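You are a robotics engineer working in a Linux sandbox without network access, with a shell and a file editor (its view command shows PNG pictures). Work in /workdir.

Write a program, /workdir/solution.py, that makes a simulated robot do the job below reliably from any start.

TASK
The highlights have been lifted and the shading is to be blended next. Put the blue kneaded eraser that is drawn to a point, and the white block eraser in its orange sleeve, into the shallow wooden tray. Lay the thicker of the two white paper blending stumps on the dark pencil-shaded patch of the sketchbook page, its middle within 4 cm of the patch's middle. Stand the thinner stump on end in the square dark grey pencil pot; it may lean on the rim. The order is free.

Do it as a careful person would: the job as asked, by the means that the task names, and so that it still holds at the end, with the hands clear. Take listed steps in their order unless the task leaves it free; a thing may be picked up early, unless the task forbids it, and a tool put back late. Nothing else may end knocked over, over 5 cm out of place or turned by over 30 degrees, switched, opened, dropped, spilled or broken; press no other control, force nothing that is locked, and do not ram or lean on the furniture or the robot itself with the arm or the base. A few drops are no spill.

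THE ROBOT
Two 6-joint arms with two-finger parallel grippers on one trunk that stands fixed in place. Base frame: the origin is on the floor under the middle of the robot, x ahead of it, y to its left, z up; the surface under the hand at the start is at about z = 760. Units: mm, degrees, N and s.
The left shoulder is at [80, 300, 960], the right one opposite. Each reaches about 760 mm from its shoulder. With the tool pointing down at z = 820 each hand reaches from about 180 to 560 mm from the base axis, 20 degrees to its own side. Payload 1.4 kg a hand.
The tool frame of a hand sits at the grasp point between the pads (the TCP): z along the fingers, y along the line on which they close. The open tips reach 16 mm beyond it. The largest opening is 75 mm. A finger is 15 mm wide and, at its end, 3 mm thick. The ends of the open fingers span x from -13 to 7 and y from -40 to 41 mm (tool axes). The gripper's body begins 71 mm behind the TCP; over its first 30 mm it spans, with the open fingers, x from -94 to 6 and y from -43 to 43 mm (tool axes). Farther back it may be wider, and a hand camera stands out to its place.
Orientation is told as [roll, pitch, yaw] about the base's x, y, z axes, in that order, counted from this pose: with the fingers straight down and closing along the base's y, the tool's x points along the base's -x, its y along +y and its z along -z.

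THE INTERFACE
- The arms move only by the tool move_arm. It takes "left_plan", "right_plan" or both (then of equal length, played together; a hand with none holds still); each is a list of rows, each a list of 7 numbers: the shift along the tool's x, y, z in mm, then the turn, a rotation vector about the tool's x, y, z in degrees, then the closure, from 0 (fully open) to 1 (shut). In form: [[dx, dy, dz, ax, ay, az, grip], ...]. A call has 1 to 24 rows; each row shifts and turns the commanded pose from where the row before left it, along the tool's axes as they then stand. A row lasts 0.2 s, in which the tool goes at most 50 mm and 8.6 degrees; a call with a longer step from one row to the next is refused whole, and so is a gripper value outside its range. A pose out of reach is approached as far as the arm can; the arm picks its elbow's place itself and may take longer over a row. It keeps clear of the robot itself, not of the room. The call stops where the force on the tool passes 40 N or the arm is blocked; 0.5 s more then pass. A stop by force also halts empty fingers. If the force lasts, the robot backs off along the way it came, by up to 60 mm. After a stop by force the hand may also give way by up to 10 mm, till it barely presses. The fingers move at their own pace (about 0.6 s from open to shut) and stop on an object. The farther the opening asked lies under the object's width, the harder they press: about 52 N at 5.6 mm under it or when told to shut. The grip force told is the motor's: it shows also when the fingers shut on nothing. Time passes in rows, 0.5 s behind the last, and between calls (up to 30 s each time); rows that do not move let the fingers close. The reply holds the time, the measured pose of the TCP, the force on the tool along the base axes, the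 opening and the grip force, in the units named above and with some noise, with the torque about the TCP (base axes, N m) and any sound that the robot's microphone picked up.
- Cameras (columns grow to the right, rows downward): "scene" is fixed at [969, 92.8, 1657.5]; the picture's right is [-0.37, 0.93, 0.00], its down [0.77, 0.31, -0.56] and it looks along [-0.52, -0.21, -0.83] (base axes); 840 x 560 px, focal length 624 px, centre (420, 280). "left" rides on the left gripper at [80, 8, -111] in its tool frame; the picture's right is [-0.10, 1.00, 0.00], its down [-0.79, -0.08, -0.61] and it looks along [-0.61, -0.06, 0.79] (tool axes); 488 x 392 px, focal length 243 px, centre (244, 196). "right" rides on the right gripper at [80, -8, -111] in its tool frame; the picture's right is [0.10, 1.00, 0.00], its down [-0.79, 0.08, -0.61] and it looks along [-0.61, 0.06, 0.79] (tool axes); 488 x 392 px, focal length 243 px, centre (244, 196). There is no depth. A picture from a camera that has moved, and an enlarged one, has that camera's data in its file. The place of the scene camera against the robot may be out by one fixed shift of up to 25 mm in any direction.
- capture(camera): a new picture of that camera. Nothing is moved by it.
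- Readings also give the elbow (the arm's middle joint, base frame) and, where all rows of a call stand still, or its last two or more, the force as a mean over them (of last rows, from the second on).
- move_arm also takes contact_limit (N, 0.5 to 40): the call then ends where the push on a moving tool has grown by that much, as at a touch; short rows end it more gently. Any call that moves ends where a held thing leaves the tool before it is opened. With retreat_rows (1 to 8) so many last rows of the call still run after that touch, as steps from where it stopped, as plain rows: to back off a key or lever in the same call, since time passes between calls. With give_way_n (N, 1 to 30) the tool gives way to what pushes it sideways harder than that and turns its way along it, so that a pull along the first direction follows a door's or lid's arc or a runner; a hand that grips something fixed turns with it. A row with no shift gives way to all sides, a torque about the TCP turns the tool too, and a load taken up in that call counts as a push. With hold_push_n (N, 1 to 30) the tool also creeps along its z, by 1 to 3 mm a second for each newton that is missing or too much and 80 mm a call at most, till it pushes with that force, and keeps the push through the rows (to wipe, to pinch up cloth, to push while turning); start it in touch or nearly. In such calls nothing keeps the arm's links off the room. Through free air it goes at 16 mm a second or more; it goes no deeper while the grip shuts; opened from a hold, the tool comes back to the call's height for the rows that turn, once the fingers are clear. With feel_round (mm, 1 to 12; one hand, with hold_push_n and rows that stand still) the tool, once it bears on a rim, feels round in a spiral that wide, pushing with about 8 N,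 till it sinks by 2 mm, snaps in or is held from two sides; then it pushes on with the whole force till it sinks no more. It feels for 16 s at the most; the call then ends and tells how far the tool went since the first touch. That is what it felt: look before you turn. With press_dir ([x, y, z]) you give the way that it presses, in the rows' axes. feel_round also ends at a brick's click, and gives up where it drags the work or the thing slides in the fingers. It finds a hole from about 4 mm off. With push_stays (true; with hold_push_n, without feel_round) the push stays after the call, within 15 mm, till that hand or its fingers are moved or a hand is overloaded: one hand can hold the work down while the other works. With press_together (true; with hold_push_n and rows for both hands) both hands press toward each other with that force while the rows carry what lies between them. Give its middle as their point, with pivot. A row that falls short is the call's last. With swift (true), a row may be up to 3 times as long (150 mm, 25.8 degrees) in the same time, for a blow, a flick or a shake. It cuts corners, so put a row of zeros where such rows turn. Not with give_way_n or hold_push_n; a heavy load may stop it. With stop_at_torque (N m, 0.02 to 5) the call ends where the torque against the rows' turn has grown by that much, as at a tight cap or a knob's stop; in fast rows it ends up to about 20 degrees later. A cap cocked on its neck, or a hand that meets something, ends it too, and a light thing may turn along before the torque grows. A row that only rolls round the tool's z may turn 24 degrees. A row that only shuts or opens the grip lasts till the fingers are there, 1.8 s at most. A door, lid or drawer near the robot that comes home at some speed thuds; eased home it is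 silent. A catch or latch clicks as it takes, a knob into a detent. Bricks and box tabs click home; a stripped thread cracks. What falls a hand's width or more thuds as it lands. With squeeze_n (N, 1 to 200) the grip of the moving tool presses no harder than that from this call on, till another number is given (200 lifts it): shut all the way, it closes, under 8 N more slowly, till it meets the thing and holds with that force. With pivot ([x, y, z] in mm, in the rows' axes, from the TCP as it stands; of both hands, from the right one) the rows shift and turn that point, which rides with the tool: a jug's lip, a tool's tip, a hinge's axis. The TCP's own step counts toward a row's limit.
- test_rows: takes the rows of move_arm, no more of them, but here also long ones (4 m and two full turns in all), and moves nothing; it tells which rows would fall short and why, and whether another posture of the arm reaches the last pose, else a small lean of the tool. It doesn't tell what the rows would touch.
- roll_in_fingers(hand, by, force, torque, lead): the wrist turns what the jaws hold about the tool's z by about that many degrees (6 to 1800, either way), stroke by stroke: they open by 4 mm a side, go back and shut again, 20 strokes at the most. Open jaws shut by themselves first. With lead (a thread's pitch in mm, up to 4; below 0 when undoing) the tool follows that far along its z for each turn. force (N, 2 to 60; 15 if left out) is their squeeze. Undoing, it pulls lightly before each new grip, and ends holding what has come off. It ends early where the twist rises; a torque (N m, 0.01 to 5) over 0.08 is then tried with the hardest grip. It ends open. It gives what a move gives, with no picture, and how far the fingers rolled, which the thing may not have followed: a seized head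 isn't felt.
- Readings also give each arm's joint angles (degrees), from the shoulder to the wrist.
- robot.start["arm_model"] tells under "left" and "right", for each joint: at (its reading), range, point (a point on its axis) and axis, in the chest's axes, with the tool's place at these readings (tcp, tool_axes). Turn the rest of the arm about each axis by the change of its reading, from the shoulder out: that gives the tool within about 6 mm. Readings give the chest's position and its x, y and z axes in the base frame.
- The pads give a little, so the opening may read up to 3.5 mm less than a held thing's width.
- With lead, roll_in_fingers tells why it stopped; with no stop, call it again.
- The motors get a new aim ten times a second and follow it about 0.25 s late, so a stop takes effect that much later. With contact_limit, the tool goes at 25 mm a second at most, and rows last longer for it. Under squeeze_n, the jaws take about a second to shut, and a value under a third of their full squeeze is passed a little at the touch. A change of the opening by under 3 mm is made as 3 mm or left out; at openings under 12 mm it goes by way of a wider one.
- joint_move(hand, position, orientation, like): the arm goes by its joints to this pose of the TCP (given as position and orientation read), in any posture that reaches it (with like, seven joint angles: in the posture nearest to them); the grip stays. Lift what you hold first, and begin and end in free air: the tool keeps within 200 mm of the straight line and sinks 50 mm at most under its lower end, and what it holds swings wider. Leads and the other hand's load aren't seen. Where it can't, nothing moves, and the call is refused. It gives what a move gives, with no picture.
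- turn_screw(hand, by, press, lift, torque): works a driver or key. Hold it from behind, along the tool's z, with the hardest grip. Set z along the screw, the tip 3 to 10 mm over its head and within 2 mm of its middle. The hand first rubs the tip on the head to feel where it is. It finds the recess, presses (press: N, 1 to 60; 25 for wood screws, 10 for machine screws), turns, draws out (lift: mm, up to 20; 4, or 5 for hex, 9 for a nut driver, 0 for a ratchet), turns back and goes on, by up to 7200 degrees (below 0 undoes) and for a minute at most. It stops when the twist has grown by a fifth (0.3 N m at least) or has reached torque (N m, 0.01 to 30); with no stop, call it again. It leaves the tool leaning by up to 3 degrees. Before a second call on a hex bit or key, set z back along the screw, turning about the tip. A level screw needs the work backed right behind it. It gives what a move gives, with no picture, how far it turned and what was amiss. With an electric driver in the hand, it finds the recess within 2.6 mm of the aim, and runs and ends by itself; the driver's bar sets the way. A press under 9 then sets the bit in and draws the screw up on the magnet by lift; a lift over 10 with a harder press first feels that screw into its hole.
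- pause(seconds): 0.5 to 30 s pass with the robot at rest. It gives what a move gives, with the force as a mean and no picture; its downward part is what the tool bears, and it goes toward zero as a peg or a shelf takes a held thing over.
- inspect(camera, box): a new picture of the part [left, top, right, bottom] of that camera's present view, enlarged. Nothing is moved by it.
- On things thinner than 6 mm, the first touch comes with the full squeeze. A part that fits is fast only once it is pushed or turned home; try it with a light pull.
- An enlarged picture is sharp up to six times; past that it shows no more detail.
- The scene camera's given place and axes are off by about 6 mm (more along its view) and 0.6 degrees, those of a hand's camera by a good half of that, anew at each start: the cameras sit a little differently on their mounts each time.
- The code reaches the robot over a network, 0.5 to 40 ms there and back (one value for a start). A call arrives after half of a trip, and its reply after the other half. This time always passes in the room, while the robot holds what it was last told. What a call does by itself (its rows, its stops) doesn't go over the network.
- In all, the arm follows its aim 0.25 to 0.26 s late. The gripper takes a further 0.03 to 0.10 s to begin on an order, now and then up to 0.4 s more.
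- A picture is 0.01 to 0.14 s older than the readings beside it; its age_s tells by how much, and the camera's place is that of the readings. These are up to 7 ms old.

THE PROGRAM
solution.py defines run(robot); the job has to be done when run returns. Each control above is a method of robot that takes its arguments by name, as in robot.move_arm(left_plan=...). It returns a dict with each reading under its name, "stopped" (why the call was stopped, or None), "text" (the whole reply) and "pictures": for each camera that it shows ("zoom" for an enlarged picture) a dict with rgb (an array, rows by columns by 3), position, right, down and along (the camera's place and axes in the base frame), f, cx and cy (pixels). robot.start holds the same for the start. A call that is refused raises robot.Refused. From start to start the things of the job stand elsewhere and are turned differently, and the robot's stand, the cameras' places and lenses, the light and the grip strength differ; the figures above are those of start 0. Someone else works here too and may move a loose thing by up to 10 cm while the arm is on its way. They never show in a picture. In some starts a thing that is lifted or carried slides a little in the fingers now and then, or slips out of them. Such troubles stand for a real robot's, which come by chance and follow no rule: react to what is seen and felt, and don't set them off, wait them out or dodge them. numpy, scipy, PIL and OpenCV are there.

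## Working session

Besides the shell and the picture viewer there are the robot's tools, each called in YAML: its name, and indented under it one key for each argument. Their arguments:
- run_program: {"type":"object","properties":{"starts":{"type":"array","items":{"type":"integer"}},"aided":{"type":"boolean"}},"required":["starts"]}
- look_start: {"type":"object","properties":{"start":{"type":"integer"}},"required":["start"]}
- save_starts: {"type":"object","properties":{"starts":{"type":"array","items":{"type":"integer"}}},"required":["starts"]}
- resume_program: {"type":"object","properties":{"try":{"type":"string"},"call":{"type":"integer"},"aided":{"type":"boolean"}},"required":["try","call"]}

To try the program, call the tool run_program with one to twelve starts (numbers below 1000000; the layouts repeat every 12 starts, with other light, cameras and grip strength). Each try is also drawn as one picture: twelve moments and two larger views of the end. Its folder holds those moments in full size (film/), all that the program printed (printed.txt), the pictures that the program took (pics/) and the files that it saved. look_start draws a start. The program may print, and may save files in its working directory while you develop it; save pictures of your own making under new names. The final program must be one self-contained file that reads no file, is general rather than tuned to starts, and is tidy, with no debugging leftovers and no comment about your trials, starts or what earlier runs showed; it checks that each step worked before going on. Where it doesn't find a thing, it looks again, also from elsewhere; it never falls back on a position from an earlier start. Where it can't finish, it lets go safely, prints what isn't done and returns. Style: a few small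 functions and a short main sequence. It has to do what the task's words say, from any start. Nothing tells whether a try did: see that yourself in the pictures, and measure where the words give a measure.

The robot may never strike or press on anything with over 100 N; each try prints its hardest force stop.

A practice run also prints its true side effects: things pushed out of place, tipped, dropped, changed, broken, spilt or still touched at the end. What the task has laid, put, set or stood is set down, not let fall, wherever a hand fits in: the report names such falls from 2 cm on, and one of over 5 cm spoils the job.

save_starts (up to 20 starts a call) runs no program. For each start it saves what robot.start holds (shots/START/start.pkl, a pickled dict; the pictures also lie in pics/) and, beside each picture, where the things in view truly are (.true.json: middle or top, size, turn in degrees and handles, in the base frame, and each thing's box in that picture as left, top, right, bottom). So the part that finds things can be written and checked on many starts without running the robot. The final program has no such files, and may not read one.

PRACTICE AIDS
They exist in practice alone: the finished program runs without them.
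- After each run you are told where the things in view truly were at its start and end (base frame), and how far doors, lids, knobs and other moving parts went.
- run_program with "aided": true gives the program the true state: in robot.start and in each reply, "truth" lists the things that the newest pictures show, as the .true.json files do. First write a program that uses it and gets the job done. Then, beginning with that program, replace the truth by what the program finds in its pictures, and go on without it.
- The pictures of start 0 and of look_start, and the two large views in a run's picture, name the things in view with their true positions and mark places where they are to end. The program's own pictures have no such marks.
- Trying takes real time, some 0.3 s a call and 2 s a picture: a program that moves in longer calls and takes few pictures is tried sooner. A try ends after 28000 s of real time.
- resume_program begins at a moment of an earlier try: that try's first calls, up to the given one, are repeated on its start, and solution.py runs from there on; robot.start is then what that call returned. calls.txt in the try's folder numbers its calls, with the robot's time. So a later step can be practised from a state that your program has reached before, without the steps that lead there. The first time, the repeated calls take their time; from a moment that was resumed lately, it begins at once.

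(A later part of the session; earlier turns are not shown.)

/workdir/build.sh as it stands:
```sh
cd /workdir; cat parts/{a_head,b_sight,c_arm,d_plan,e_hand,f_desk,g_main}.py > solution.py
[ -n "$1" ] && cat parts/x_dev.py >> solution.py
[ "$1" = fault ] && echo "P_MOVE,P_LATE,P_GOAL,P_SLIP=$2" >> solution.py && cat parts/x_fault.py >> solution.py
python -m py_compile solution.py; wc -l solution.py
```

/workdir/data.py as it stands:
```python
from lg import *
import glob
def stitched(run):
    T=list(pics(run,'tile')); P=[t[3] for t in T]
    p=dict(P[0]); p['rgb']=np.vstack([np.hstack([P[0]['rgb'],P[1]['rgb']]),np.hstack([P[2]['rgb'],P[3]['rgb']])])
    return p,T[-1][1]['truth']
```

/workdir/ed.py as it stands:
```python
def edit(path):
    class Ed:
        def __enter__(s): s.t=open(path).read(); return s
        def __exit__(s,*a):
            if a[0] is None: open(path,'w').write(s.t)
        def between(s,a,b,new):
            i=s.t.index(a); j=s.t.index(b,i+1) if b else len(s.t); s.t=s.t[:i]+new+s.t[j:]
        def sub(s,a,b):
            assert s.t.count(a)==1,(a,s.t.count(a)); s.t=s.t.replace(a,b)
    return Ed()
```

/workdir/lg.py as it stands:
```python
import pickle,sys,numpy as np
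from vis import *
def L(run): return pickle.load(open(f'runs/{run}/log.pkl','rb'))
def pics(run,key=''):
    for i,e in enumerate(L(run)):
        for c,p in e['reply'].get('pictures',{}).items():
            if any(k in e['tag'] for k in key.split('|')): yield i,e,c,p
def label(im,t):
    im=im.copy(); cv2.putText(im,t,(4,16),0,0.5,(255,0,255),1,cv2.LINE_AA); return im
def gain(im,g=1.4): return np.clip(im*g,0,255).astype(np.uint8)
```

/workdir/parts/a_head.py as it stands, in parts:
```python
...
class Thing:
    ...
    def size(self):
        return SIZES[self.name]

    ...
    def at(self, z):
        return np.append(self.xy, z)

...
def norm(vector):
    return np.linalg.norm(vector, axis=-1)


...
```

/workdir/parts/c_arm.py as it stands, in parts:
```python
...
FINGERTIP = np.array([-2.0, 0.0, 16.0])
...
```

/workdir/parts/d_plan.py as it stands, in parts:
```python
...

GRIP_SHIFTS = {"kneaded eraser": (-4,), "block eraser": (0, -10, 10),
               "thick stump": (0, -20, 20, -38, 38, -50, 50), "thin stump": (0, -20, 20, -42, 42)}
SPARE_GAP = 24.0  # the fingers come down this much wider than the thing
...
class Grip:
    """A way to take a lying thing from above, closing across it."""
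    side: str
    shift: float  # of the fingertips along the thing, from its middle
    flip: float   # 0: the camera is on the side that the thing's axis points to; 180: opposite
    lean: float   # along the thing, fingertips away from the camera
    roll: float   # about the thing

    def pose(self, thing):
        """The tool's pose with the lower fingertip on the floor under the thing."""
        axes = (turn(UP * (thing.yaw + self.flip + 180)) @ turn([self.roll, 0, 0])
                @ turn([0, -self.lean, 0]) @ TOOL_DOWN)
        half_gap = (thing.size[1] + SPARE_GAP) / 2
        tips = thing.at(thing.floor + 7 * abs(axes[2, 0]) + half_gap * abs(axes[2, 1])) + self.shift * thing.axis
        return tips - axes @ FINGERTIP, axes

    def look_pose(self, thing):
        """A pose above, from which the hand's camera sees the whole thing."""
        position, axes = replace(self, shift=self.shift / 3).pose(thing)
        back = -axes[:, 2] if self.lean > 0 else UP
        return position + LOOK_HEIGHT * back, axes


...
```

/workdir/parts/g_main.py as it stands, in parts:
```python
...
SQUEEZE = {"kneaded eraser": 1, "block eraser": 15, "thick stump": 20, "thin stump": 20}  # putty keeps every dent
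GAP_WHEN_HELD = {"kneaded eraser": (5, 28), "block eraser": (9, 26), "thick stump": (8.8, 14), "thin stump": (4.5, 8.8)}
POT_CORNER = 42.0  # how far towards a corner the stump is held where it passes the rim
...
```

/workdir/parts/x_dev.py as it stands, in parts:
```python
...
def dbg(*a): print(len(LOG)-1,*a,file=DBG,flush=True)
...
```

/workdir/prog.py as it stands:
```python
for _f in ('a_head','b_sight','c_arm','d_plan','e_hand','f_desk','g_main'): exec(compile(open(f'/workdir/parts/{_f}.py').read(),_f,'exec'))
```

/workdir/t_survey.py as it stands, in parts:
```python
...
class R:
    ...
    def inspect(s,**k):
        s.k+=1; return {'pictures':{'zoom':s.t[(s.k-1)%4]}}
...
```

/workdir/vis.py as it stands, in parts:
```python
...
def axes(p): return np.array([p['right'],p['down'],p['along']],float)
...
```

```bash
cd /workdir && for s in 64 76 88; do echo == $s; grep -v "sight survey" runs/024_start$s/dbg.txt | cut -c1-150; done
```

```text
== 64
6 survey [0. 0.] [] headp 1.00 [583. 304.] -8|tray 0.94 (-25,-10,0)|patch 0.92 [608.  75.] 84|pot 0.81 (19,5,-0)|knead 1.00 (-2,-19,0)|block 0.89 (7,-
6 plan kneaded eraser left -4 180 30 0 
9  recog knead 1.00 (11,-4,0) 0.0
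9 plan kneaded eraser left -4 180 40 0 
11  recog knead 1.00 (12,-6,0) 0.0
15  sight pick knead 1.00 (6,-4,0)
18  sight pick knead 1.00 (8,-7,0)
21  sight pick knead 1.00 (5,-6,0)
27  touch [ 2. -1.  8.] 47.9
36  touch [ 2. -0.  1.] 47.9
39  gap 13.4
40 STOP stopped in row 5 (left hand): the held thing left the tool; the commanded pose is now the measured one transfer/transfer/lay/travel/follow/pla
40 SETBACK stopped in row 5 (left hand): the held thing left the tool; the commanded pose is now the measured one
50 survey [11. 19.] [] headp 1.00 [596. 316.] -8|tray 0.94 (-5,-18,0)|patch 1.00 [620.  94.] 84|pot 0.83 (-0,16,1)|block 0.90 (12,2,-1)|thick 0.94 (-1
54 plan kneaded eraser left -4 180 30 0 
56  recog knead 0.80 (25,-5,0) -8.0
60  sight pick knead 0.94 (21,-5,0)
63  sight pick knead 0.90 (24,-6,0)
66  sight pick knead 0.90 (31,-6,0)
72  touch [ 1. -0. 17.] 49.6
81  touch [ 2. -2. -6.] 49.8
84  gap 17.1
86  recog tray 0.89 (7,1,0) -8.0
95  touch [ 1. -0. 12.] 17.1
104 survey [ 2. 26.] ['knead'] headp 1.00 [595. 327.] -11|tray 0.83 (5,-8,0)|patch 0.69 [615. 104.] 82|pot 0.84 (-6,7,-1)|knead 1.00 (-3,2,0)|block 0.
104 plan block eraser right 0 180 0 0 
107  recog block 1.00 (-10,13,0) 0.0
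111  sight pick block 1.00 (-11,11,-0)
114  sight pick block 1.00 (-10,9,-0)
117  sight pick block 1.00 (-10,8,-0)
126  touch [-0. -1. -0.] 44.8
129  gap 20.2
132  recog tray 0.76 (5,0,0) 0.0
143  touch [2. 1. 2.] 20.2
152 survey [-7. 30.] ['block', 'knead'] headp 1.00 [569. 330.] -7|tray 0.86 (8,1,0)|patch 0.66 [606. 108.] 84|pot 0.85 (-11,-2,-3)|knead 1.00 (-10,-5,
152 plan thick stump right 50 0 40 6 
155  recog thick 0.84 (-4,-9,3) 16.0
159  sight pick thick 0.67 (-6,-7,4)
162  sight pick thick 0.77 (-7,-7,5)
165  sight pick None
171  touch [ 3.  2. -1.] 36.1
174  gap 10.9
176  recog patch 0.81 [595.  99.] 84 16.0
183  touch [ 4.  3. 12.] 10.9
192 survey [-7. 29.] ['block', 'knead', 'thick'] headp 1.00 [581. 328.] -9|tray 0.90 (7,1,0)|patch 0.93 [603. 105.] 83|pot 0.82 (-9,-2,-2)|knead 1.00 
192 plan thin stump left -42 0 -10 0 
195  recog thin  1.00 (-9,-1,-2) -8.0
199  sight pick thin  0.81 (-9,3,-2)
202  sight pick thin  0.77 (-7,3,-2)
205  sight pick thin  0.77 (-7,3,-2)
211  touch [0. 0. 8.] 31.9
214  gap 6.7
220  sight hover_over_pot pot 0.87 (-9,-4,-3)
220  foot [-12.   7.  21.] [438. 183. 919.] {'centre': [443.0, 174.0, 980.0], 'yaw': 138.0, 'tilt': 79, 'foot_top_z': [915.0, 1045.0]}
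227  foot [-1.  8.  4.] [446. 177. 857.] {'centre': [453.0, 169.0, 918.0], 'yaw': 140.0, 'tilt': 79, 'foot_top_z': [853.0, 983.0]}
241  touch [ 1. -0.  7.] 6.7
249  touch [ 0. -1. -0.] 6.7
258 survey [-6. 27.] ['block', 'knead', 'thick', 'thin '] headp 1.00 [581. 328.] -9|tray 0.85 (4,0,-0)|patch 0.93 [604. 104.] 83|pot 0.72 (-6,-1,-4)|k
258 end kneaded eraser [48. 10.] 771.0 None
258 end block eraser [-36.  -5.] 770.0 [764.0, 777.0]
258 end thick stump [595.0, 86.0, 771.0] 771.0 [765.0, 777.0]
258 end thin stump [26. 25.] 827.0 [763.0, 890.0]
== 76
6 survey [0. 0.] [] headp 1.00 [570. 314.] -2|tray 1.00 (-2,9,0)|patch 1.00 [591.  92.] 84|pot 0.99 (3,-13,3)|knead 1.00 (17,-2,0)|block 1.00 (-11,-6,
6 plan kneaded eraser left -4 0 30 0 
9  recog knead 1.00 (1,5,0) 8.0
9 plan kneaded eraser left -4 0 40 0 
11  recog knead 1.00 (-1,6,0) 8.0
15  sight pick knead 1.00 (0,4,0)
18  sight pick knead 0.99 (7,5,0)
21  sight pick knead 1.00 (11,5,0)
28  touch [1. 1. 1.] 48.1
31  gap 20.3
33  recog tray 0.78 (6,-8,0) -8.0
41  touch [ 3. -2.  9.] 16.6
50 survey [17.  2.] ['knead'] headp 1.00 [590. 310.] -11|tray 1.00 (1,-8,-0)|patch 1.00 [609.  95.] 85|pot 0.98 (2,4,1)|knead 1.00 (4,-2,0)|block 1.00
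50 plan block eraser right 0 180 0 0 
53  recog block 1.00 (-3,10,-0) 0.0
57  sight pick block 1.00 (-5,10,0)
60  sight pick block 1.00 (-5,8,-0)
63  sight pick block 1.00 (-5,7,-1)
72  touch [-2. -0.  0.] 45.0
75  gap 20.0
77  recog tray 0.74 (10,-1,-0) 0.0
88  touch [1. 2. 6.] 20.0
97 survey [15.  9.] ['block', 'knead'] headp 1.00 [582. 330.] -4|tray 1.00 (8,-5,1)|patch 1.00 [606. 101.] 83|pot 0.96 (-6,1,2)|knead 1.00 (1,5,0)|blo
97 plan thick stump right -50 180 40 6 
100  recog thick 0.86 (-19,-8,4) 16.0
104  sight pick thick 0.81 (-16,-6,5)
107  sight pick thick 0.48 (-14,-12,-2)
110  sight pick None
115  touch [ 6.  2. -0.] 35.9
118  gap 10.7
120  recog patch 0.48 [607.  98.] 73 16.0
128  touch [ 4.  3. 14.] 10.7
137 survey [16.  9.] ['block', 'knead', 'thick'] headp 1.00 [581. 319.] 0|tray 1.00 (5,-6,0)|patch 0.93 [609.  99.] 83|pot 0.99 (-5,3,2)|knead 1.00 (-
137 plan thin stump left -42 0 0 0 
137 MOVED pot [  9. -17.   0.] transfer/transfer/approach/travel/follow/play
138 MOVED pot [ 28. -56.   0.] transfer/transfer/approach/travel/follow/play
140  recog thin  0.93 (-14,1,-2) -8.0
144  sight pick thin  0.73 (-11,4,-2)
147  sight pick thin  0.77 (-12,4,-2)
150  sight pick thin  0.77 (-13,5,-1)
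156  touch [-1.  3.  9.] 31.7
159  gap 6.8
165  sight hover_over_pot pot 1.00 (-3,3,1)
171  sight hover_over_pot pot 1.00 (-3,3,2)
171  foot [ 3.  4. -3.] [480. 105. 918.] {'centre': [487.0, 98.0, 973.0], 'yaw': 139.0, 'tilt': 79, 'foot_top_z': [908.0, 1037.0]}
178  foot [ 4.  6. -4.] [475. 100. 879.] {'centre': [484.0, 93.0, 934.0], 'yaw': 139.0, 'tilt': 78, 'foot_top_z': [870.0, 998.0]}
189  touch [ 1. -2.  5.] 6.8
197  touch [ 1. -1.  0.] 6.8
207 survey [17.  6.] ['block', 'knead', 'thick', 'thin '] headp 0.99 [588. 327.] -10|tray 0.99 (6,-7,1)|patch 0.93 [609.  99.] 84|pot 0.96 (-4,6,2)|kn
207 end kneaded eraser [ 53. -23.] 772.0 None
207 end block eraser [-29.  -2.] 770.0 [764.0, 777.0]
207 end thick stump [603.0, 84.0, 771.0] 771.0 [765.0, 777.0]
207 end thin stump [25. 27.] 827.0 [763.0, 891.0]
== 88
6 survey [0. 0.] [] headp 1.00 [580. 308.] -8|tray 1.00 (-21,-9,-0)|patch 1.00 [611.  76.] 84|pot 0.88 (22,4,-3)|knead 1.00 (1,-18,0)|block 0.85 (8,-2
6 plan kneaded eraser left -4 180 40 0 
9  recog knead 1.00 (10,-1,0) 8.0
13  sight pick knead 1.00 (-0,-2,0)
16  sight pick knead 1.00 (1,-4,0)
19  sight pick knead 0.89 (2,-5,0)
26  touch [2. 1. 0.] 48.0
29  gap 21.4
31  recog tray 0.88 (4,7,2) 0.0
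39  touch [1. 0. 8.] 17.6
48 survey [-4. 24.] ['knead'] headp 1.00 [567. 327.] -7|tray 1.00 (1,-2,0)|patch 1.00 [607.  99.] 82|pot 0.92 (-1,0,-3)|knead 1.00 (-1,3,0)|block 0.86
48 plan block eraser right 0 180 0 0 
51  recog block 1.00 (-4,13,0) 0.0
55  sight pick block 1.00 (-4,12,-0)
58  sight pick block 1.00 (-5,10,-0)
61  sight pick block 1.00 (-5,10,-1)
70  touch [-2. -1.  0.] 45.1
73  gap 20.8
75  recog tray 0.77 (16,-1,2) 0.0
86  touch [-0.  0.  4.] 20.5
95 survey [-3. 31.] ['block', 'knead'] headp 1.00 [580. 339.] -7|tray 1.00 (9,-3,0)|patch 1.00 [608. 107.] 84|pot 0.91 (-9,0,-2)|knead 1.00 (0,11,0)|b
95 plan thick stump right 50 0 40 6 
98  recog thick 0.84 (-19,-13,4) 16.0
98 plan thick stump right 50 0 46 0 
100  recog thick 0.82 (-18,-13,4) 16.0
104  sight pick thick 0.83 (-21,-11,3)
107  sight pick thick 0.53 (-15,-10,4)
110  sight pick None
118  touch [ 2.  1. -1.] 36.2
121  gap 10.6
123  recog patch 0.57 [609. 100.] 84 16.0
130  touch [ 2.  2. 16.] 10.6
139 survey [-3. 28.] ['block', 'knead', 'thick'] headp 1.00 [580. 330.] -8|tray 1.00 (5,-3,0)|patch 1.00 [609. 104.] 83|pot 0.93 (-5,1,-3)|knead 1.00 
139 plan thin stump left -42 0 0 0 
142  recog thin  1.00 (-13,-2,-2) 0.0
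146  sight pick thin  0.73 (-9,1,-2)
149  sight pick thin  0.77 (-13,3,-1)
152  sight pick thin  0.77 (-13,4,-1)
159  touch [0. 0. 1.] 31.7
162  gap 6.7
168  sight hover_over_pot pot 0.91 (-7,-0,-2)
168  foot [ 5.  1. -2.] [440. 179. 918.] {'centre': [446.0, 171.0, 972.0], 'yaw': 136.0, 'tilt': 79, 'foot_top_z': [908.0, 1037.0]}
175  foot [-1.  5.  4.] [435. 180. 879.] {'centre': [442.0, 173.0, 934.0], 'yaw': 138.0, 'tilt': 78, 'foot_top_z': [869.0, 998.0]}
185  touch [ 0. -2.  7.] 6.7
193  touch [ 1. -2. -1.] 6.7
203 survey [-3. 27.] ['block', 'knead', 'thick', 'thin '] headp 1.00 [579. 330.] -8|tray 1.00 (5,-3,0)|patch 1.00 [609. 103.] 84|pot 0.86 (-5,1,-0)|kn
203 end kneaded eraser [49.  9.] 772.0 None
203 end block eraser [-26.  -1.] 770.0 [764.0, 777.0]
203 end thick stump [605.0, 76.0, 771.0] 771.0 [765.0, 777.0]
203 end thin stump [25. 23.] 826.0 [763.0, 888.0]
```

```bash
cd /workdir && sed -n 1,45p runs/024_start64/calls.txt | cut -c1-110 | sed -n 20,42p; cat > solution.py <<'E'
import cv2, numpy as np
def run(robot):
    a=robot.inspect(camera='scene',box=[420,290,560,383])['pictures']['zoom']['rgb']
    b=robot.capture(camera='left')['pictures']['left']['rgb']
    b=cv2.resize(b[80:266,104:384],(840,560))
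    cv2.imwrite('both.png',np.clip(np.hstack([a,b])[...,::-1]*1.6,0,255).astype('u1'))
E
```

```text
20 40.8 s move_arm
21 40.9 s capture
22 41.6 s move_arm
23 42.6 s move_arm
24 43.3 s move_arm
25 44.0 s move_arm
26 44.8 s move_arm
27 45.5 s move_arm
28 46.6 s move_arm
29 47.7 s move_arm
30 48.5 s move_arm
31 49.4 s move_arm
32 50.1 s move_arm
33 50.8 s move_arm
34 51.6 s move_arm
35 52.3 s move_arm
36 53.0 s move_arm
37 56.9 s move_arm
38 58.2 s move_arm
39 60.2 s move_arm
40 61.6 s move_arm
41 63.0 s move_arm
42 64.5 s move_arm
```

resume_program:
  try: "024_start64"
  call: 36
  aided: true

```text
start 64: the program ran to its end; ended at 53 s after 2 calls; force stops 0; side effects: none; picture: runs/025_start64/film.png
truly, at the start (base frame, mm): pointed kneaded eraser middle [613.0, 102.0, 773.0]; wooden tool tray middle [462.0, -117.0, 769.0], turned 82.0 degrees; white block eraser middle [330.0, -84.0, 766.0], turned -16.0 degrees; thick blending stump middle [685.0, -25.0, 771.0], turned 178.0 degrees; sketchbook middle [724.0, -20.0, 763.0], turned 177.0 degrees; thin blending stump middle [223.0, -17.0, 764.0], turned 106.0 degrees; pencil pot middle [439.0, 175.0, 809.0], turned -91.0 degrees; plain ear cup middle [580.0, 299.0, 801.0], turned to 0.0 degrees (shut 0.0, open 95.0); folding headphones middle [618.0, 312.0, 784.0], turned -90.0 degrees; keyed ear cup middle [672.0, 321.0, 800.0], turned to 0.0 degrees (shut 0.0, open 95.0); sketchbook cover middle [693.0, -450.0, 755.0], turned to -2.0 degrees (shut 180.0, open 0.0); mobile phone middle [745.0, 94.0, 771.0], turned 177.0 degrees; eraser case lid middle [697.0, 580.0, 787.0], turned to -0.0 degrees (shut 0.0, open 120.0); eraser case middle [700.0, 580.0, 773.0], turned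 -90.0 degrees
truly, at the end (base frame, mm): pointed kneaded eraser middle [613.0, 102.0, 773.0]; wooden tool tray middle [462.0, -117.0, 769.0], turned 82.0 degrees; white block eraser middle [330.0, -84.0, 766.0], turned -16.0 degrees; thick blending stump middle [685.0, -25.0, 771.0], turned 178.0 degrees; sketchbook middle [724.0, -20.0, 763.0], turned 177.0 degrees; thin blending stump middle [223.0, -17.0, 764.0], turned 106.0 degrees; pencil pot middle [439.0, 175.0, 809.0], turned -91.0 degrees; phone volume key middle [704.0, 57.0, 771.0], slid to -0.0 (shut 0.0, open 1.0); mobile phone middle [745.0, 94.0, 771.0], turned 177.0 degrees; white eraser chip middle [616.0, 252.0, 762.0], turned -90.0 degrees; plain ear cup middle [580.0, 299.0, 801.0], turned to 0.0 degrees (shut 0.0, open 95.0); thin paper sheet middle [780.0, -18.0, 765.0], its own corners [[940.0, 182.0, 764.0], [664.0, 211.0, 765.0], [619.0, -225.0, 765.0], [898.0, -226.0, 765.0]], 100% lying open; keyed ear cup middle [672.0, 321.0, 800.0], turned to 0.0 degrees (shut 0.0, open 95.0); folding headphones middle [618.0, 312.0, 784.0], turned -90.0 degrees; round kneaded eraser middle [846.0, 279.0, 769.0]; clear wrapper middle [852.0, 283.0, 761.0], its own corners [[836.0, 302.0, 760.0], [827.0, 264.0, 760.0], [869.0, 265.0, 761.0], [873.0, 306.0, 762.0]], 100% lying open
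truly, parts that move: plain ear cup turns from 0 (shut) to 95 (open) degrees: 0 at the start, 0 to 0 on the way, 0 at the end; keyed ear cup turns from 0 (shut) to 95 (open) degrees: 0 at the start, 0 to 0 on the way, 0 at the end; sketchbook cover turns from 180 (shut) to 0 (open) degrees: -2 at the start, -2 to -2 on the way, -2 at the end; eraser case lid turns from 0 (shut) to 120 (open) degrees: -0 at the start, -0 to -0 on the way, -0 at the end; phone volume key slides from 0 (shut) to 1 (open) mm: -0 at the start, -0 to -0 on the way, -0 at the end
```

```bash
cd /workdir && ls runs/025_start64; cp runs/025_start64/both.png v/a.png
```

```text
both.png
calls.txt
film
film.png
pics
printed.txt
solution.py
```

View /workdir/v/a.png

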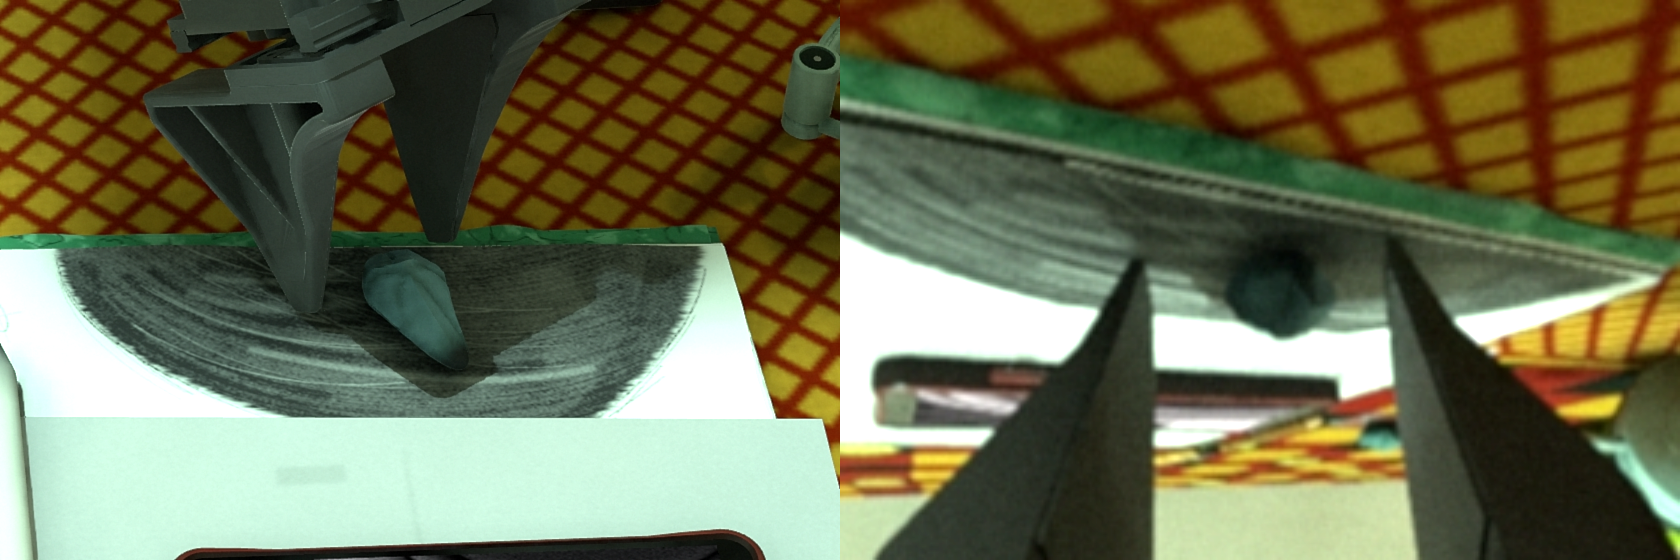

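```bash
cd /workdir && cat > t_kn.py <<'E'
from data import *
import re
for f in sorted(glob.glob('runs/01[3-9]*/dbg.txt')+glob.glob('runs/0[2-9]*/dbg.txt')):
    r=f.split('/')[1]; lines=open(f).read().split('\n'); LL=None; cur=None
    for l in lines:
        if ' plan ' in l: cur=l if 'kneaded' in l else None; t=[]
        if cur and ' touch ' in l: t.append(l.split('[')[1].split(']')[0].split()[2]); g2=l.split()[-1]
        if cur and '  gap' in l:
            LL=LL or L(r); i=int(l.split()[0]); j=i-4
            T=LL[j]['truth'].get('kneaded eraser'); side=cur.split()[4]
            if T and 'corners' in T:
                C=np.array(T['corners'])-T['centre']; p=C[np.linalg.norm(C,axis=1).argmax()][:2]; p=p/np.linalg.norm(p)
                o=next(LL[k]['reply'][side+'_orientation'] for k in range(j,0,-1) if side+'_orientation' in LL[k]['reply'])
                from scipy.spatial.transform import Rotation as R
                x=(R.from_euler('xyz',o,degrees=True).as_matrix()@np.diag([-1,1,-1.]))[:2,0]; x/=np.linalg.norm(x)
                ok=(x@p)*(1 if cur.split()[6]=='0' else -1)
            else: ok=np.nan
            G=[LL[k]['reply'].get(side+'_finger_gap') for k in range(i-2,i+10)]
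            print(r,cur.split()[4:],'dir %.1f'%ok,t,[g for g in G if g][::2])
E
python t_kn.py
```

```text
015_start35 ['right', '-4', '180', '0', '0'] dir 1.0 ['27.', '-0.'] [21.2, 21.2, 21.2, 21.2, 21.2]
015_start38 ['right', '-4', '180', '0', '0'] dir 1.0 ['-6.'] [21.3, 21.3, 21.3, 21.3, 21.3, 21.3]
015_start40 ['left', '-4', '180', '40', '0'] dir 1.0 ['-7.', '-0.'] [20.5, 20.5, 20.5, 20.5, 20.5, 15.8]
015_start41 ['right', '-4', '180', '0', '0'] dir 1.0 ['-7.'] [20.0, 19.8, 19.8, 19.8, 19.8, 19.8]
016_start35 ['right', '-4', '180', '0', '0'] dir 1.0 ['3.'] [21.2, 21.2, 21.2, 21.2, 21.2, 21.2]
016_start40 ['left', '-4', '180', '40', '0'] dir 1.0 ['1.'] [21.1, 21.1, 20.1, 20.1, 20.1, 20.1]
016_start48 ['right', '-4', '180', '0', '0'] dir 1.0 ['2.'] [21.1, 21.1, 21.1, 21.1, 21.1, 21.1]
016_start49 ['right', '-4', '0', '0', '0'] dir -1.0 ['1.'] [19.4, 19.1, 19.1, 19.1, 19.1, 19.1]
017_start43 ['right', '-4', '0', '0', '0'] dir -1.0 ['3.'] [20.3, 20.2, 20.2, 20.2, 20.2, 20.2]
017_start45 ['right', '-4', '0', '0', '-6'] dir 1.0 ['3.'] [21.2, 21.2, 21.2, 21.2, 21.2, 21.2]
017_start47 ['right', '-4', '0', '0', '0'] dir -1.0 ['3.'] [21.3, 21.1, 21.1, 21.1, 21.1, 21.3]
017_start48 ['right', '-4', '180', '0', '0'] dir 1.0 ['2.'] [21.1, 21.1, 21.1, 21.1, 21.1, 21.1]
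017_start52 ['left', '-4', '180', '30', '0'] dir 1.0 ['-1.'] [21.6, 17.5, 17.5, 17.5, 17.5, 17.5]
018_start1001 ['right', '-4', '0', '0', '0'] dir nan ['-7.'] [21.3, 21.3, 21.3, 21.3, 21.3, 21.3]
018_start1002 ['right', '-4', '0', '0', '0'] dir nan ['3.'] [21.3, 21.3, 21.3, 21.3, 21.3, 21.3]
018_start1004 ['right', '-4', '180', '0', '0'] dir nan ['4.'] [21.2, 21.2, 21.2, 21.2, 21.2, 21.2]
018_start1006 ['left', '-4', '180', '20', '0'] dir nan ['2.'] [21.4, 21.4, 21.4, 21.4, 21.4, 21.4]
018_start1009 ['right', '-4', '180', '0', '0'] dir nan ['-7.'] [21.2, 21.2, 21.2, 21.2, 21.2, 21.2]
018_start1011 ['right', '-4', '0', '0', '0'] dir nan ['2.'] [21.1, 21.1, 21.1, 21.1, 21.1, 21.1]
019_start4 ['left', '-4', '180', '40', '0'] dir 1.0 ['9.', '-1.'] [21.2, 21.2, 21.2, 21.2, 21.2, 21.2]
019_start50 ['right', '-4', '180', '0', '0'] dir 1.0 ['3.'] [19.2, 18.9, 18.9, 18.9, 18.9, 18.9]
019_start51 ['left', '-4', '0', '-10', '0'] dir 1.0 ['5.'] [21.7, 21.7, 21.7, 21.7, 21.7, 20.6]
019_start54 ['right', '-4', '180', '0', '0'] dir 1.0 ['3.'] [21.3, 21.2, 21.2, 21.2, 21.2]
020_start54 ['right', '-4', '180', '0', '0'] dir 1.0 ['3.'] [21.2, 21.1, 21.1, 21.1, 21.1, 21.1]
020_start64 ['left', '-4', '180', '20', '-12', 'RELAY'] dir 1.0 ['4.', '-3.'] [17.4, 17.1, 17.1, 17.1, 17.1, 17.1]
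020_start64 ['right', '-4', '180', '0', '0'] dir 1.0 ['-0.'] [19.9, 19.9, 19.9, 19.9, 19.9, 19.9]
024_start64 ['left', '-4', '180', '40', '0'] dir 1.0 ['8.', '1.'] [13.4, 13.4, 0.6, 26.9, 74.5]
024_start64 ['left', '-4', '180', '30', '0'] dir 1.0 ['17.', '-6.'] [17.1, 17.1, 17.1, 17.1, 17.1, 17.1]
024_start76 ['left', '-4', '0', '40', '0'] dir -1.0 ['1.'] [20.3, 20.3, 20.3, 20.3, 16.9, 16.6]
024_start88 ['left', '-4', '180', '40', '0'] dir 1.0 ['0.'] [21.4, 21.4, 21.4, 21.4, 17.9, 17.6]
```

```bash
cd /workdir && cat > /tmp/e.py <<'E'
from ed import edit
with edit('parts/d_plan.py') as e:
    e.sub('"kneaded eraser": (-4,)','"kneaded eraser": (0,)')
    e.between('''        half_gap = (thing.size[1] + SPARE_GAP) / 2''','''    def look_pose''','''        tip_height = 7 * abs(axes[2, 0]) + (thing.size[1] + SPARE_GAP) / 2 * abs(axes[2, 1])
        middle = thing.at(thing.floor + thing.size[2] / 2) + self.shift * thing.axis
        tips = middle + axes[:, 2] * (tip_height - thing.size[2] / 2) / axes[2, 2]
        return tips - axes @ FINGERTIP, axes

''')
    e.sub('''"""The tool's pose with the lower fingertip on the floor under the thing."""''','''"""The tool's pose with the pads beside the thing and the lower fingertip on the floor."""''')
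    e.sub('# of the fingertips along','# of the pads along')
with edit('parts/g_main.py') as e:
    e.sub('"kneaded eraser": (5, 28)','"kneaded eraser": (14.5, 28)')
E
python -c "import sys; sys.path.insert(0,'.'); exec(open('/tmp/e.py').read())"; python - <<'E'
from prog import *
t=Thing('kneaded eraser',np.array([600.,0]),0)
for l in (0,40,-25): 
    p,a=Grip('left',0,180,l,0).pose(t); print(p+a@FINGERTIP)
E
bash build.sh fault 0,0,0,0.7
```

```text
[600.   0. 763.]
[ 6.03356807e+02 -8.22180575e-16  7.67499513e+02]
[5.97415876e+02 6.32927879e-16 7.65958328e+02]
1223 solution.py
```

run_program:
  starts: [64,61,67,70]
  aided: true

```text
start 64: the program ran to its end; ended at 643 s after 399 calls; force stops 0; side effects: none; picture: runs/026_start64/film.png
truly, at the start (base frame, mm): pointed kneaded eraser middle [613.0, 102.0, 773.0]; wooden tool tray middle [462.0, -117.0, 769.0], turned 82.0 degrees; white block eraser middle [330.0, -84.0, 766.0], turned -16.0 degrees; thick blending stump middle [685.0, -25.0, 771.0], turned 178.0 degrees; sketchbook middle [724.0, -20.0, 763.0], turned 177.0 degrees; thin blending stump middle [223.0, -17.0, 764.0], turned 106.0 degrees; pencil pot middle [439.0, 175.0, 809.0], turned -91.0 degrees; plain ear cup middle [580.0, 299.0, 801.0], turned to 0.0 degrees (shut 0.0, open 95.0); folding headphones middle [618.0, 312.0, 784.0], turned -90.0 degrees; keyed ear cup middle [672.0, 321.0, 800.0], turned to 0.0 degrees (shut 0.0, open 95.0); sketchbook cover middle [693.0, -450.0, 755.0], turned to -2.0 degrees (shut 180.0, open 0.0); mobile phone middle [745.0, 94.0, 771.0], turned 177.0 degrees; eraser case lid middle [697.0, 580.0, 787.0], turned to -0.0 degrees (shut 0.0, open 120.0); eraser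 case middle [700.0, 580.0, 773.0], turned -90.0 degrees
truly, at the end (base frame, mm): pointed kneaded eraser middle [476.0, -85.0, 774.0]; wooden tool tray middle [463.0, -117.0, 769.0], turned 82.0 degrees; white block eraser middle [460.0, -156.0, 770.0], turned -100.0 degrees; thick blending stump middle [618.0, 104.0, 771.0], turned -132.0 degrees; sketchbook middle [724.0, -20.0, 763.0], turned 177.0 degrees; thin blending stump middle [465.0, 149.0, 827.0], turned 134.0 degrees; pencil pot middle [439.0, 175.0, 809.0], turned -91.0 degrees; orange pencil middle [400.0, 900.0, 764.0], turned -90.0 degrees
truly, parts that move: plain ear cup turns from 0 (shut) to 95 (open) degrees: 0 at the start, 0 to 0 on the way, 0 at the end; keyed ear cup turns from 0 (shut) to 95 (open) degrees: 0 at the start, 0 to 0 on the way, 0 at the end; sketchbook cover turns from 180 (shut) to 0 (open) degrees: -2 at the start, -2 to -2 on the way, -2 at the end; eraser case lid turns from 0 (shut) to 120 (open) degrees: -0 at the start, -0 to -0 on the way, -0 at the end; headphones power key slides from 0 (shut) to 1 (open) mm: -0 at the start, -0 to -0 on the way, -0 at the end; phone volume key slides from 0 (shut) to 1 (open) mm: -0 at the start, -0 to -0 on the way, -0 at the end; phone power key slides from 0 (shut) to 1 (open) mm: -0 at the start, -0 to -0 on the way, -0 at the end
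Setback with the kneaded eraser: slipped (injected)
Setback with the kneaded eraser: the fingers did not close on the kneaded eraser
Setback with the kneaded eraser: the fingers did not close on the kneaded eraser
Setback with the block eraser: slipped (injected)
Setback with the thick stump: slipped (injected)
The kneaded eraser is at the tray.
The block eraser is at the tray.
The thick stump is at the patch.
The thin stump is at the pot.

start 61: the program ran to its end; ended at 457 s after 314 calls; force stops 0; side effects: none; picture: runs/026_start61/film.png
truly, at the start (base frame, mm): pointed kneaded eraser middle [384.0, -195.0, 772.0]; wooden tool tray middle [387.0, 6.0, 769.0], turned -160.0 degrees; white block eraser middle [440.0, 185.0, 766.0], turned -153.0 degrees; thick blending stump middle [460.0, -320.0, 771.0], turned -180.0 degrees; sketchbook middle [499.0, -314.0, 763.0], turned 179.0 degrees; thin blending stump middle [420.0, 240.0, 764.0], turned 8.0 degrees; pencil pot middle [584.0, 50.0, 809.0], turned 125.0 degrees; phone volume key middle [477.0, -238.0, 771.0], slid to -0.0 (shut 0.0, open 1.0); mobile phone middle [516.0, -199.0, 771.0], turned 179.0 degrees; thin paper sheet middle [555.0, -310.0, 765.0], its own corners [[709.0, -104.0, 764.0], [432.0, -85.0, 765.0], [401.0, -522.0, 765.0], [680.0, -514.0, 765.0]], 100% lying open; yellow pencil middle [680.0, -598.0, 764.0], turned -108.0 degrees; dark green pencil middle [701.0, -585.0, 764.0], turned -102.0 degrees; keyed ear cup middle [821.0, -222.0, 800.0], turned to 0.0 degrees (shut 0.0, open 95.0); plain ear cup middle [799.0, -130.0, 801.0], turned to 0.0 degrees (shut 0.0, open 95.0)
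truly, at the end (base frame, mm): pointed kneaded eraser middle [346.0, 3.0, 772.0]; wooden tool tray middle [387.0, 8.0, 769.0], turned -160.0 degrees; white block eraser middle [420.0, 23.0, 770.0], turned -160.0 degrees; thick blending stump middle [382.0, -212.0, 771.0], turned -98.0 degrees; sketchbook middle [499.0, -314.0, 763.0], turned 179.0 degrees; thin blending stump middle [623.0, 43.0, 828.0], turned -7.0 degrees; pencil pot middle [584.0, 50.0, 809.0], turned 126.0 degrees; pencil shaving middle [315.0, -473.0, 761.0], turned -180.0 degrees; sketchbook cover middle [482.0, -744.0, 763.0], turned to -0.0 degrees (shut 180.0, open 0.0)
truly, parts that move: phone volume key slides from 0 (shut) to 1 (open) mm: -0 at the start, -0 to -0 on the way, -0 at the end; keyed ear cup turns from 0 (shut) to 95 (open) degrees: 0 at the start, 0 to 0 on the way, 0 at the end; plain ear cup turns from 0 (shut) to 95 (open) degrees: 0 at the start, 0 to 0 on the way, 0 at the end; sketchbook cover turns from 180 (shut) to 0 (open) degrees: 0 at the start, 0 to 0 on the way, -0 at the end; phone power key slides from 0 (shut) to 1 (open) mm: -0 at the start, -0 to -0 on the way, -0 at the end
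Setback with the kneaded eraser: slipped (injected)
Setback with the thick stump: slipped (injected)
Setback with the thin stump: slipped (injected)
The kneaded eraser is at the tray.
The block eraser is at the tray.
The thick stump is at the patch.
The thin stump is at the pot.

start 67: the program ran to its end; ended at 479 s after 331 calls; force stops 0; side effects: none; picture: runs/026_start67/film.png
truly, at the start (base frame, mm): pointed kneaded eraser middle [384.0, -195.0, 772.0]; wooden tool tray middle [365.0, 71.0, 769.0], turned 13.0 degrees; white block eraser middle [483.0, 194.0, 766.0], turned -166.0 degrees; thick blending stump middle [460.0, -320.0, 771.0], turned -180.0 degrees; sketchbook middle [499.0, -314.0, 763.0], turned 179.0 degrees; thin blending stump middle [599.0, 174.0, 764.0], turned 132.0 degrees; pencil pot middle [626.0, 11.0, 809.0], turned -176.0 degrees; phone volume key middle [477.0, -238.0, 771.0], slid to -0.0 (shut 0.0, open 1.0); mobile phone middle [516.0, -199.0, 771.0], turned 179.0 degrees; thin paper sheet middle [555.0, -310.0, 765.0], its own corners [[709.0, -104.0, 764.0], [432.0, -85.0, 765.0], [401.0, -522.0, 765.0], [680.0, -514.0, 765.0]], 100% lying open; yellow pencil middle [680.0, -598.0, 764.0], turned -108.0 degrees; dark green pencil middle [701.0, -585.0, 764.0], turned -102.0 degrees; keyed ear cup middle [821.0, -222.0, 800.0], turned to 0.0 degrees (shut 0.0, open 95.0); plain ear cup middle [799.0, -130.0, 801.0], turned to 0.0 degrees (shut 0.0, open 95.0)
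truly, at the end (base frame, mm): pointed kneaded eraser middle [317.0, 56.0, 771.0]; wooden tool tray middle [365.0, 71.0, 769.0], turned 13.0 degrees; white block eraser middle [397.0, 79.0, 770.0], turned -170.0 degrees; thick blending stump middle [379.0, -202.0, 771.0], turned -98.0 degrees; sketchbook middle [499.0, -314.0, 763.0], turned 179.0 degrees; thin blending stump middle [651.0, 38.0, 827.0], turned -129.0 degrees; pencil pot middle [627.0, 11.0, 809.0], turned -177.0 degrees; sketchbook cover middle [482.0, -744.0, 763.0], turned to -0.0 degrees (shut 180.0, open 0.0)
truly, parts that move: phone volume key slides from 0 (shut) to 1 (open) mm: -0 at the start, -0 to -0 on the way, -0 at the end; keyed ear cup turns from 0 (shut) to 95 (open) degrees: 0 at the start, 0 to 0 on the way, 0 at the end; plain ear cup turns from 0 (shut) to 95 (open) degrees: 0 at the start, 0 to 0 on the way, 0 at the end; sketchbook cover turns from 180 (shut) to 0 (open) degrees: 0 at the start, 0 to 0 on the way, -0 at the end; phone power key slides from 0 (shut) to 1 (open) mm: -0 at the start, -0 to -0 on the way, -0 at the end
Setback with the thick stump: slipped (injected)
Setback with the thin stump: slipped (injected)
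The kneaded eraser is at the tray.
The block eraser is at the tray.
The thick stump is at the patch.
The thin stump is at the pot.

start 70: the program ran to its end; ended at 372 s after 253 calls; force stops 0; side effects: none; picture: runs/026_start70/film.png
truly, at the start (base frame, mm): pointed kneaded eraser middle [384.0, -95.0, 772.0]; wooden tool tray middle [436.0, 92.0, 769.0], turned 1.0 degrees; white block eraser middle [392.0, 249.0, 766.0], turned 127.0 degrees; thick blending stump middle [460.0, -220.0, 771.0], turned -180.0 degrees; sketchbook middle [499.0, -214.0, 763.0], turned 179.0 degrees; thin blending stump middle [471.0, 248.0, 764.0], turned 66.0 degrees; pencil pot middle [683.0, 173.0, 809.0], turned -69.0 degrees; pencil shaving middle [315.0, -373.0, 761.0], turned -180.0 degrees; phone volume key middle [477.0, -138.0, 771.0], slid to -0.0 (shut 0.0, open 1.0); thin paper sheet middle [555.0, -210.0, 765.0], its own corners [[709.0, -4.0, 764.0], [432.0, 15.0, 765.0], [401.0, -422.0, 765.0], [680.0, -414.0, 765.0]], 100% lying open; mobile phone middle [516.0, -99.0, 771.0], turned 179.0 degrees; plain wooden pencil middle [724.0, -339.0, 763.0], turned 85.0 degrees; yellow pencil middle [680.0, -498.0, 764.0], turned -108.0 degrees; dark green pencil middle [701.0, -485.0, 764.0], turned -102.0 degrees; sketchbook cover middle [482.0, -644.0, 763.0], turned to 0.0 degrees (shut 180.0, open 0.0); round kneaded eraser middle [779.0, -296.0, 769.0]
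truly, at the end (base frame, mm): pointed kneaded eraser middle [395.0, 100.0, 771.0]; wooden tool tray middle [436.0, 92.0, 769.0], turned 1.0 degrees; white block eraser middle [461.0, 92.0, 770.0], turned 166.0 degrees; thick blending stump middle [382.0, -106.0, 771.0], turned -97.0 degrees; sketchbook middle [499.0, -214.0, 763.0], turned 179.0 degrees; thin blending stump middle [700.0, 210.0, 827.0], turned 84.0 degrees; pencil pot middle [685.0, 177.0, 809.0], turned -66.0 degrees; sketchbook cover middle [482.0, -644.0, 763.0], turned to -0.0 degrees (shut 180.0, open 0.0)
truly, parts that move: phone volume key slides from 0 (shut) to 1 (open) mm: -0 at the start, -0 to -0 on the way, -0 at the end; sketchbook cover turns from 180 (shut) to 0 (open) degrees: 0 at the start, 0 to 0 on the way, -0 at the end; plain ear cup turns from 0 (shut) to 95 (open) degrees: 0 at the start, 0 to 0 on the way, 0 at the end; keyed ear cup turns from 0 (shut) to 95 (open) degrees: 0 at the start, 0 to 0 on the way, 0 at the end; phone power key slides from 0 (shut) to 1 (open) mm: -0 at the start, -0 to -0 on the way, -0 at the end; headphones power key slides from 0 (shut) to 1 (open) mm: -0 at the start, -0 to -0 on the way, -0 at the end
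Setback with the kneaded eraser: slipped (injected)
The kneaded eraser is at the tray.
The block eraser is at the tray.
The thick stump is at the patch.
The thin stump is at the pot.
```

```bash
cd /workdir; head -52 runs/026_start64/dbg.txt | grep -v "sight survey" | cut -c1-170; for s in 61 67 70; do echo == $s; grep -E "FAULT|SETB|plan|end|MOVED" runs/026_start$s/dbg.txt | cut -c1-110; done
```

```text
6 survey [0. 0.] [] headp 1.00 [583. 304.] -8|tray 0.94 (-25,-10,0)|patch 0.92 [608.  75.] 84|pot 0.82 (19,5,-0)|knead 1.00 (-2,-19,0)|block 0.89 (7,-18,-1)|thick 0.94 (-
6 plan kneaded eraser left 0 180 40 0 
9  recog knead 1.00 (1,-2,0) 8.0
13  sight pick knead 1.00 (-0,-4,0)
16  sight pick knead 0.99 (-8,-5,0)
19  sight pick knead 1.00 (-12,-4,0)
26  touch [ 2. -1.  1.] 47.9
29  gap 21.6
30 FAULT slip kneaded eraser [563.  18. 833.]
32 SETBACK slipped (injected)
42 survey [-0. 17.] [] headp 1.00 [583. 321.] -9|tray 0.93 (-8,-8,0)|patch 1.00 [611.  94.] 84|pot 0.83 (2,5,1)|block 0.89 (2,-2,-0)|thick 0.92 (-1,4,-1)|thin  0.78 (-1,3
46 plan kneaded eraser left 0 180 30 -6 
48  recog knead 0.91 (14,-8,0) 0.0
52  sight pick knead 0.98 (10,-10,0)
55  sight pick knead 0.82 (14,-7,0)
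58  sight pick knead 0.81 (18,-6,0)
64  touch [0. 1. 8.] 47.6
72  touch [-1.  0. -6.] 47.6
74 SETBACK the fingers did not close on the kneaded eraser
83 survey [-0. 17.] [] headp 1.00 [583. 321.] -9|tray 0.91 (-8,-8,0)|patch 1.00 [611.  94.] 84|pot 0.82 (2,6,1)|block 0.90 (2,-2,1)|thick 0.92 (-0,4,-1)|thin  0.78 (207,-
87 plan kneaded eraser left 0 180 40 0 
89  recog knead 0.80 (28,-6,0) 0.0
93  sight pick knead 0.91 (15,-9,0)
96  sight pick knead 0.76 (21,-8,0)
99  sight pick knead 0.72 (38,-7,0)
104  touch [ 3. -1.  9.] 47.9
112  touch [ 2. -1. -0.] 47.9
114 SETBACK the fingers did not close on the kneaded eraser
123 survey [-0. 17.] [] headp 1.00 [583. 321.] -8|tray 0.91 (-8,-8,0)|patch 0.61 [617.  92.] 82|pot 0.85 (3,5,-0)|block 0.90 (2,-2,1)|thick 0.92 (-0,4,-1)|thin  0.77 (-1,
127 plan kneaded eraser left 0 0 30 0 
129  recog knead 0.96 (-1,4,0) 8.0
133  sight pick knead 0.86 (1,6,0)
136  sight pick knead 0.90 (6,6,0)
139  sight pick knead 0.90 (9,6,0)
146  touch [ 0.  1. -2.] 47.9
149  gap 20.2
151  recog tray 0.70 (-0,-1,-1) 0.0
160  touch [ 5. -4.  5.] 9.5
169 survey [-3. 21.] ['knead'] headp 1.00 [583. 323.] -9|tray 0.88 (4,-4,-2)|patch 0.86 [609.  95.] 82|pot 0.87 (-2,2,1)|knead 1.00 (-2,-9,0)|block 0.90 (-1,1,1)|thick 0.
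169 plan block eraser right 0 180 0 0 
172  recog block 1.00 (-8,12,-0) 0.0
176  sight pick block 1.00 (-11,12,0)
179  sight pick block 1.00 (-12,10,0)
182  sight pick block 1.00 (-11,9,-0)
190  touch [-0. -0. -0.] 46.2
193  gap 20.2
194 FAULT slip block eraser [372. -71. 832.]
196 SETBACK slipped (injected)
206 survey [-5. 26.] ['knead'] headp 1.00 [581. 327.] -10|tray 0.90 (-0,-1,0)|patch 0.86 [606.  99.] 82|pot 0.83 (-5,0,-1)|knead 1.00 (-6,-10,0)|block 0.97 (-5,3,-0)|thic
206 plan block eraser right -10 0 0 0 
== 61
6 plan kneaded eraser right 0 0 0 0 
31 FAULT slip kneaded eraser [ 386. -168.  832.]
33 SETBACK slipped (injected)
43 plan kneaded eraser right 0 0 10 0 
89 plan block eraser left 0 0 0 0 
133 plan thick stump right 0 180 0 0 
156 FAULT slip thick stump [ 463. -320.  824.]
158 SETBACK slipped (injected)
167 plan thick stump right 0 0 0 0 
212 plan thin stump left 42 180 0 0 
235 FAULT slip thin stump [475. 244. 819.]
237 SETBACK slipped (injected)
246 plan thin stump left 42 180 0 0 
314 end kneaded eraser [40. -9.] 772.0 None
314 end block eraser [-36.  -3.] 770.0 [764.0, 777.0]
314 end thick stump [382.0, -212.0, 771.0] 771.0 [765.0, 777.0]
314 end thin stump [-29. -27.] 828.0 [763.0, 892.0]
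== 67
6 plan kneaded eraser right 0 180 0 0 
53 plan block eraser left 0 0 0 0 
99 plan thick stump right 0 180 0 0 
129 FAULT slip thick stump [ 428. -288.  829.]
131 SETBACK slipped (injected)
140 plan thick stump right 0 180 10 0 
187 plan thin stump left 20 0 20 0 RELAY
211 FAULT slip thin stump [563. 170. 814.]
213 SETBACK slipped (injected)
222 plan thin stump left 0 0 20 0 RELAY
266 plan thin stump right 42 180 0 0 
331 end kneaded eraser [-50.  -4.] 771.0 None
331 end block eraser [33.  1.] 770.0 [764.0, 777.0]
331 end thick stump [379.0, -202.0, 771.0] 771.0 [763.0, 779.0]
331 end thin stump [-25. -26.] 827.0 [763.0, 890.0]
== 70
6 plan kneaded eraser left 0 180 10 0 
31 FAULT slip kneaded eraser [391. -42. 823.]
33 SETBACK slipped (injected)
43 plan kneaded eraser left 0 0 10 0 
93 plan block eraser left 0 0 0 0 
142 plan thick stump right 0 180 0 0 
188 plan thin stump left 42 180 0 0 
253 end kneaded eraser [-41.   9.] 771.0 None
253 end block eraser [25. -0.] 770.0 [764.0, 777.0]
253 end thick stump [382.0, -106.0, 771.0] 771.0 [765.0, 777.0]
253 end thin stump [-24.  27.] 827.0 [763.0, 890.0]
```

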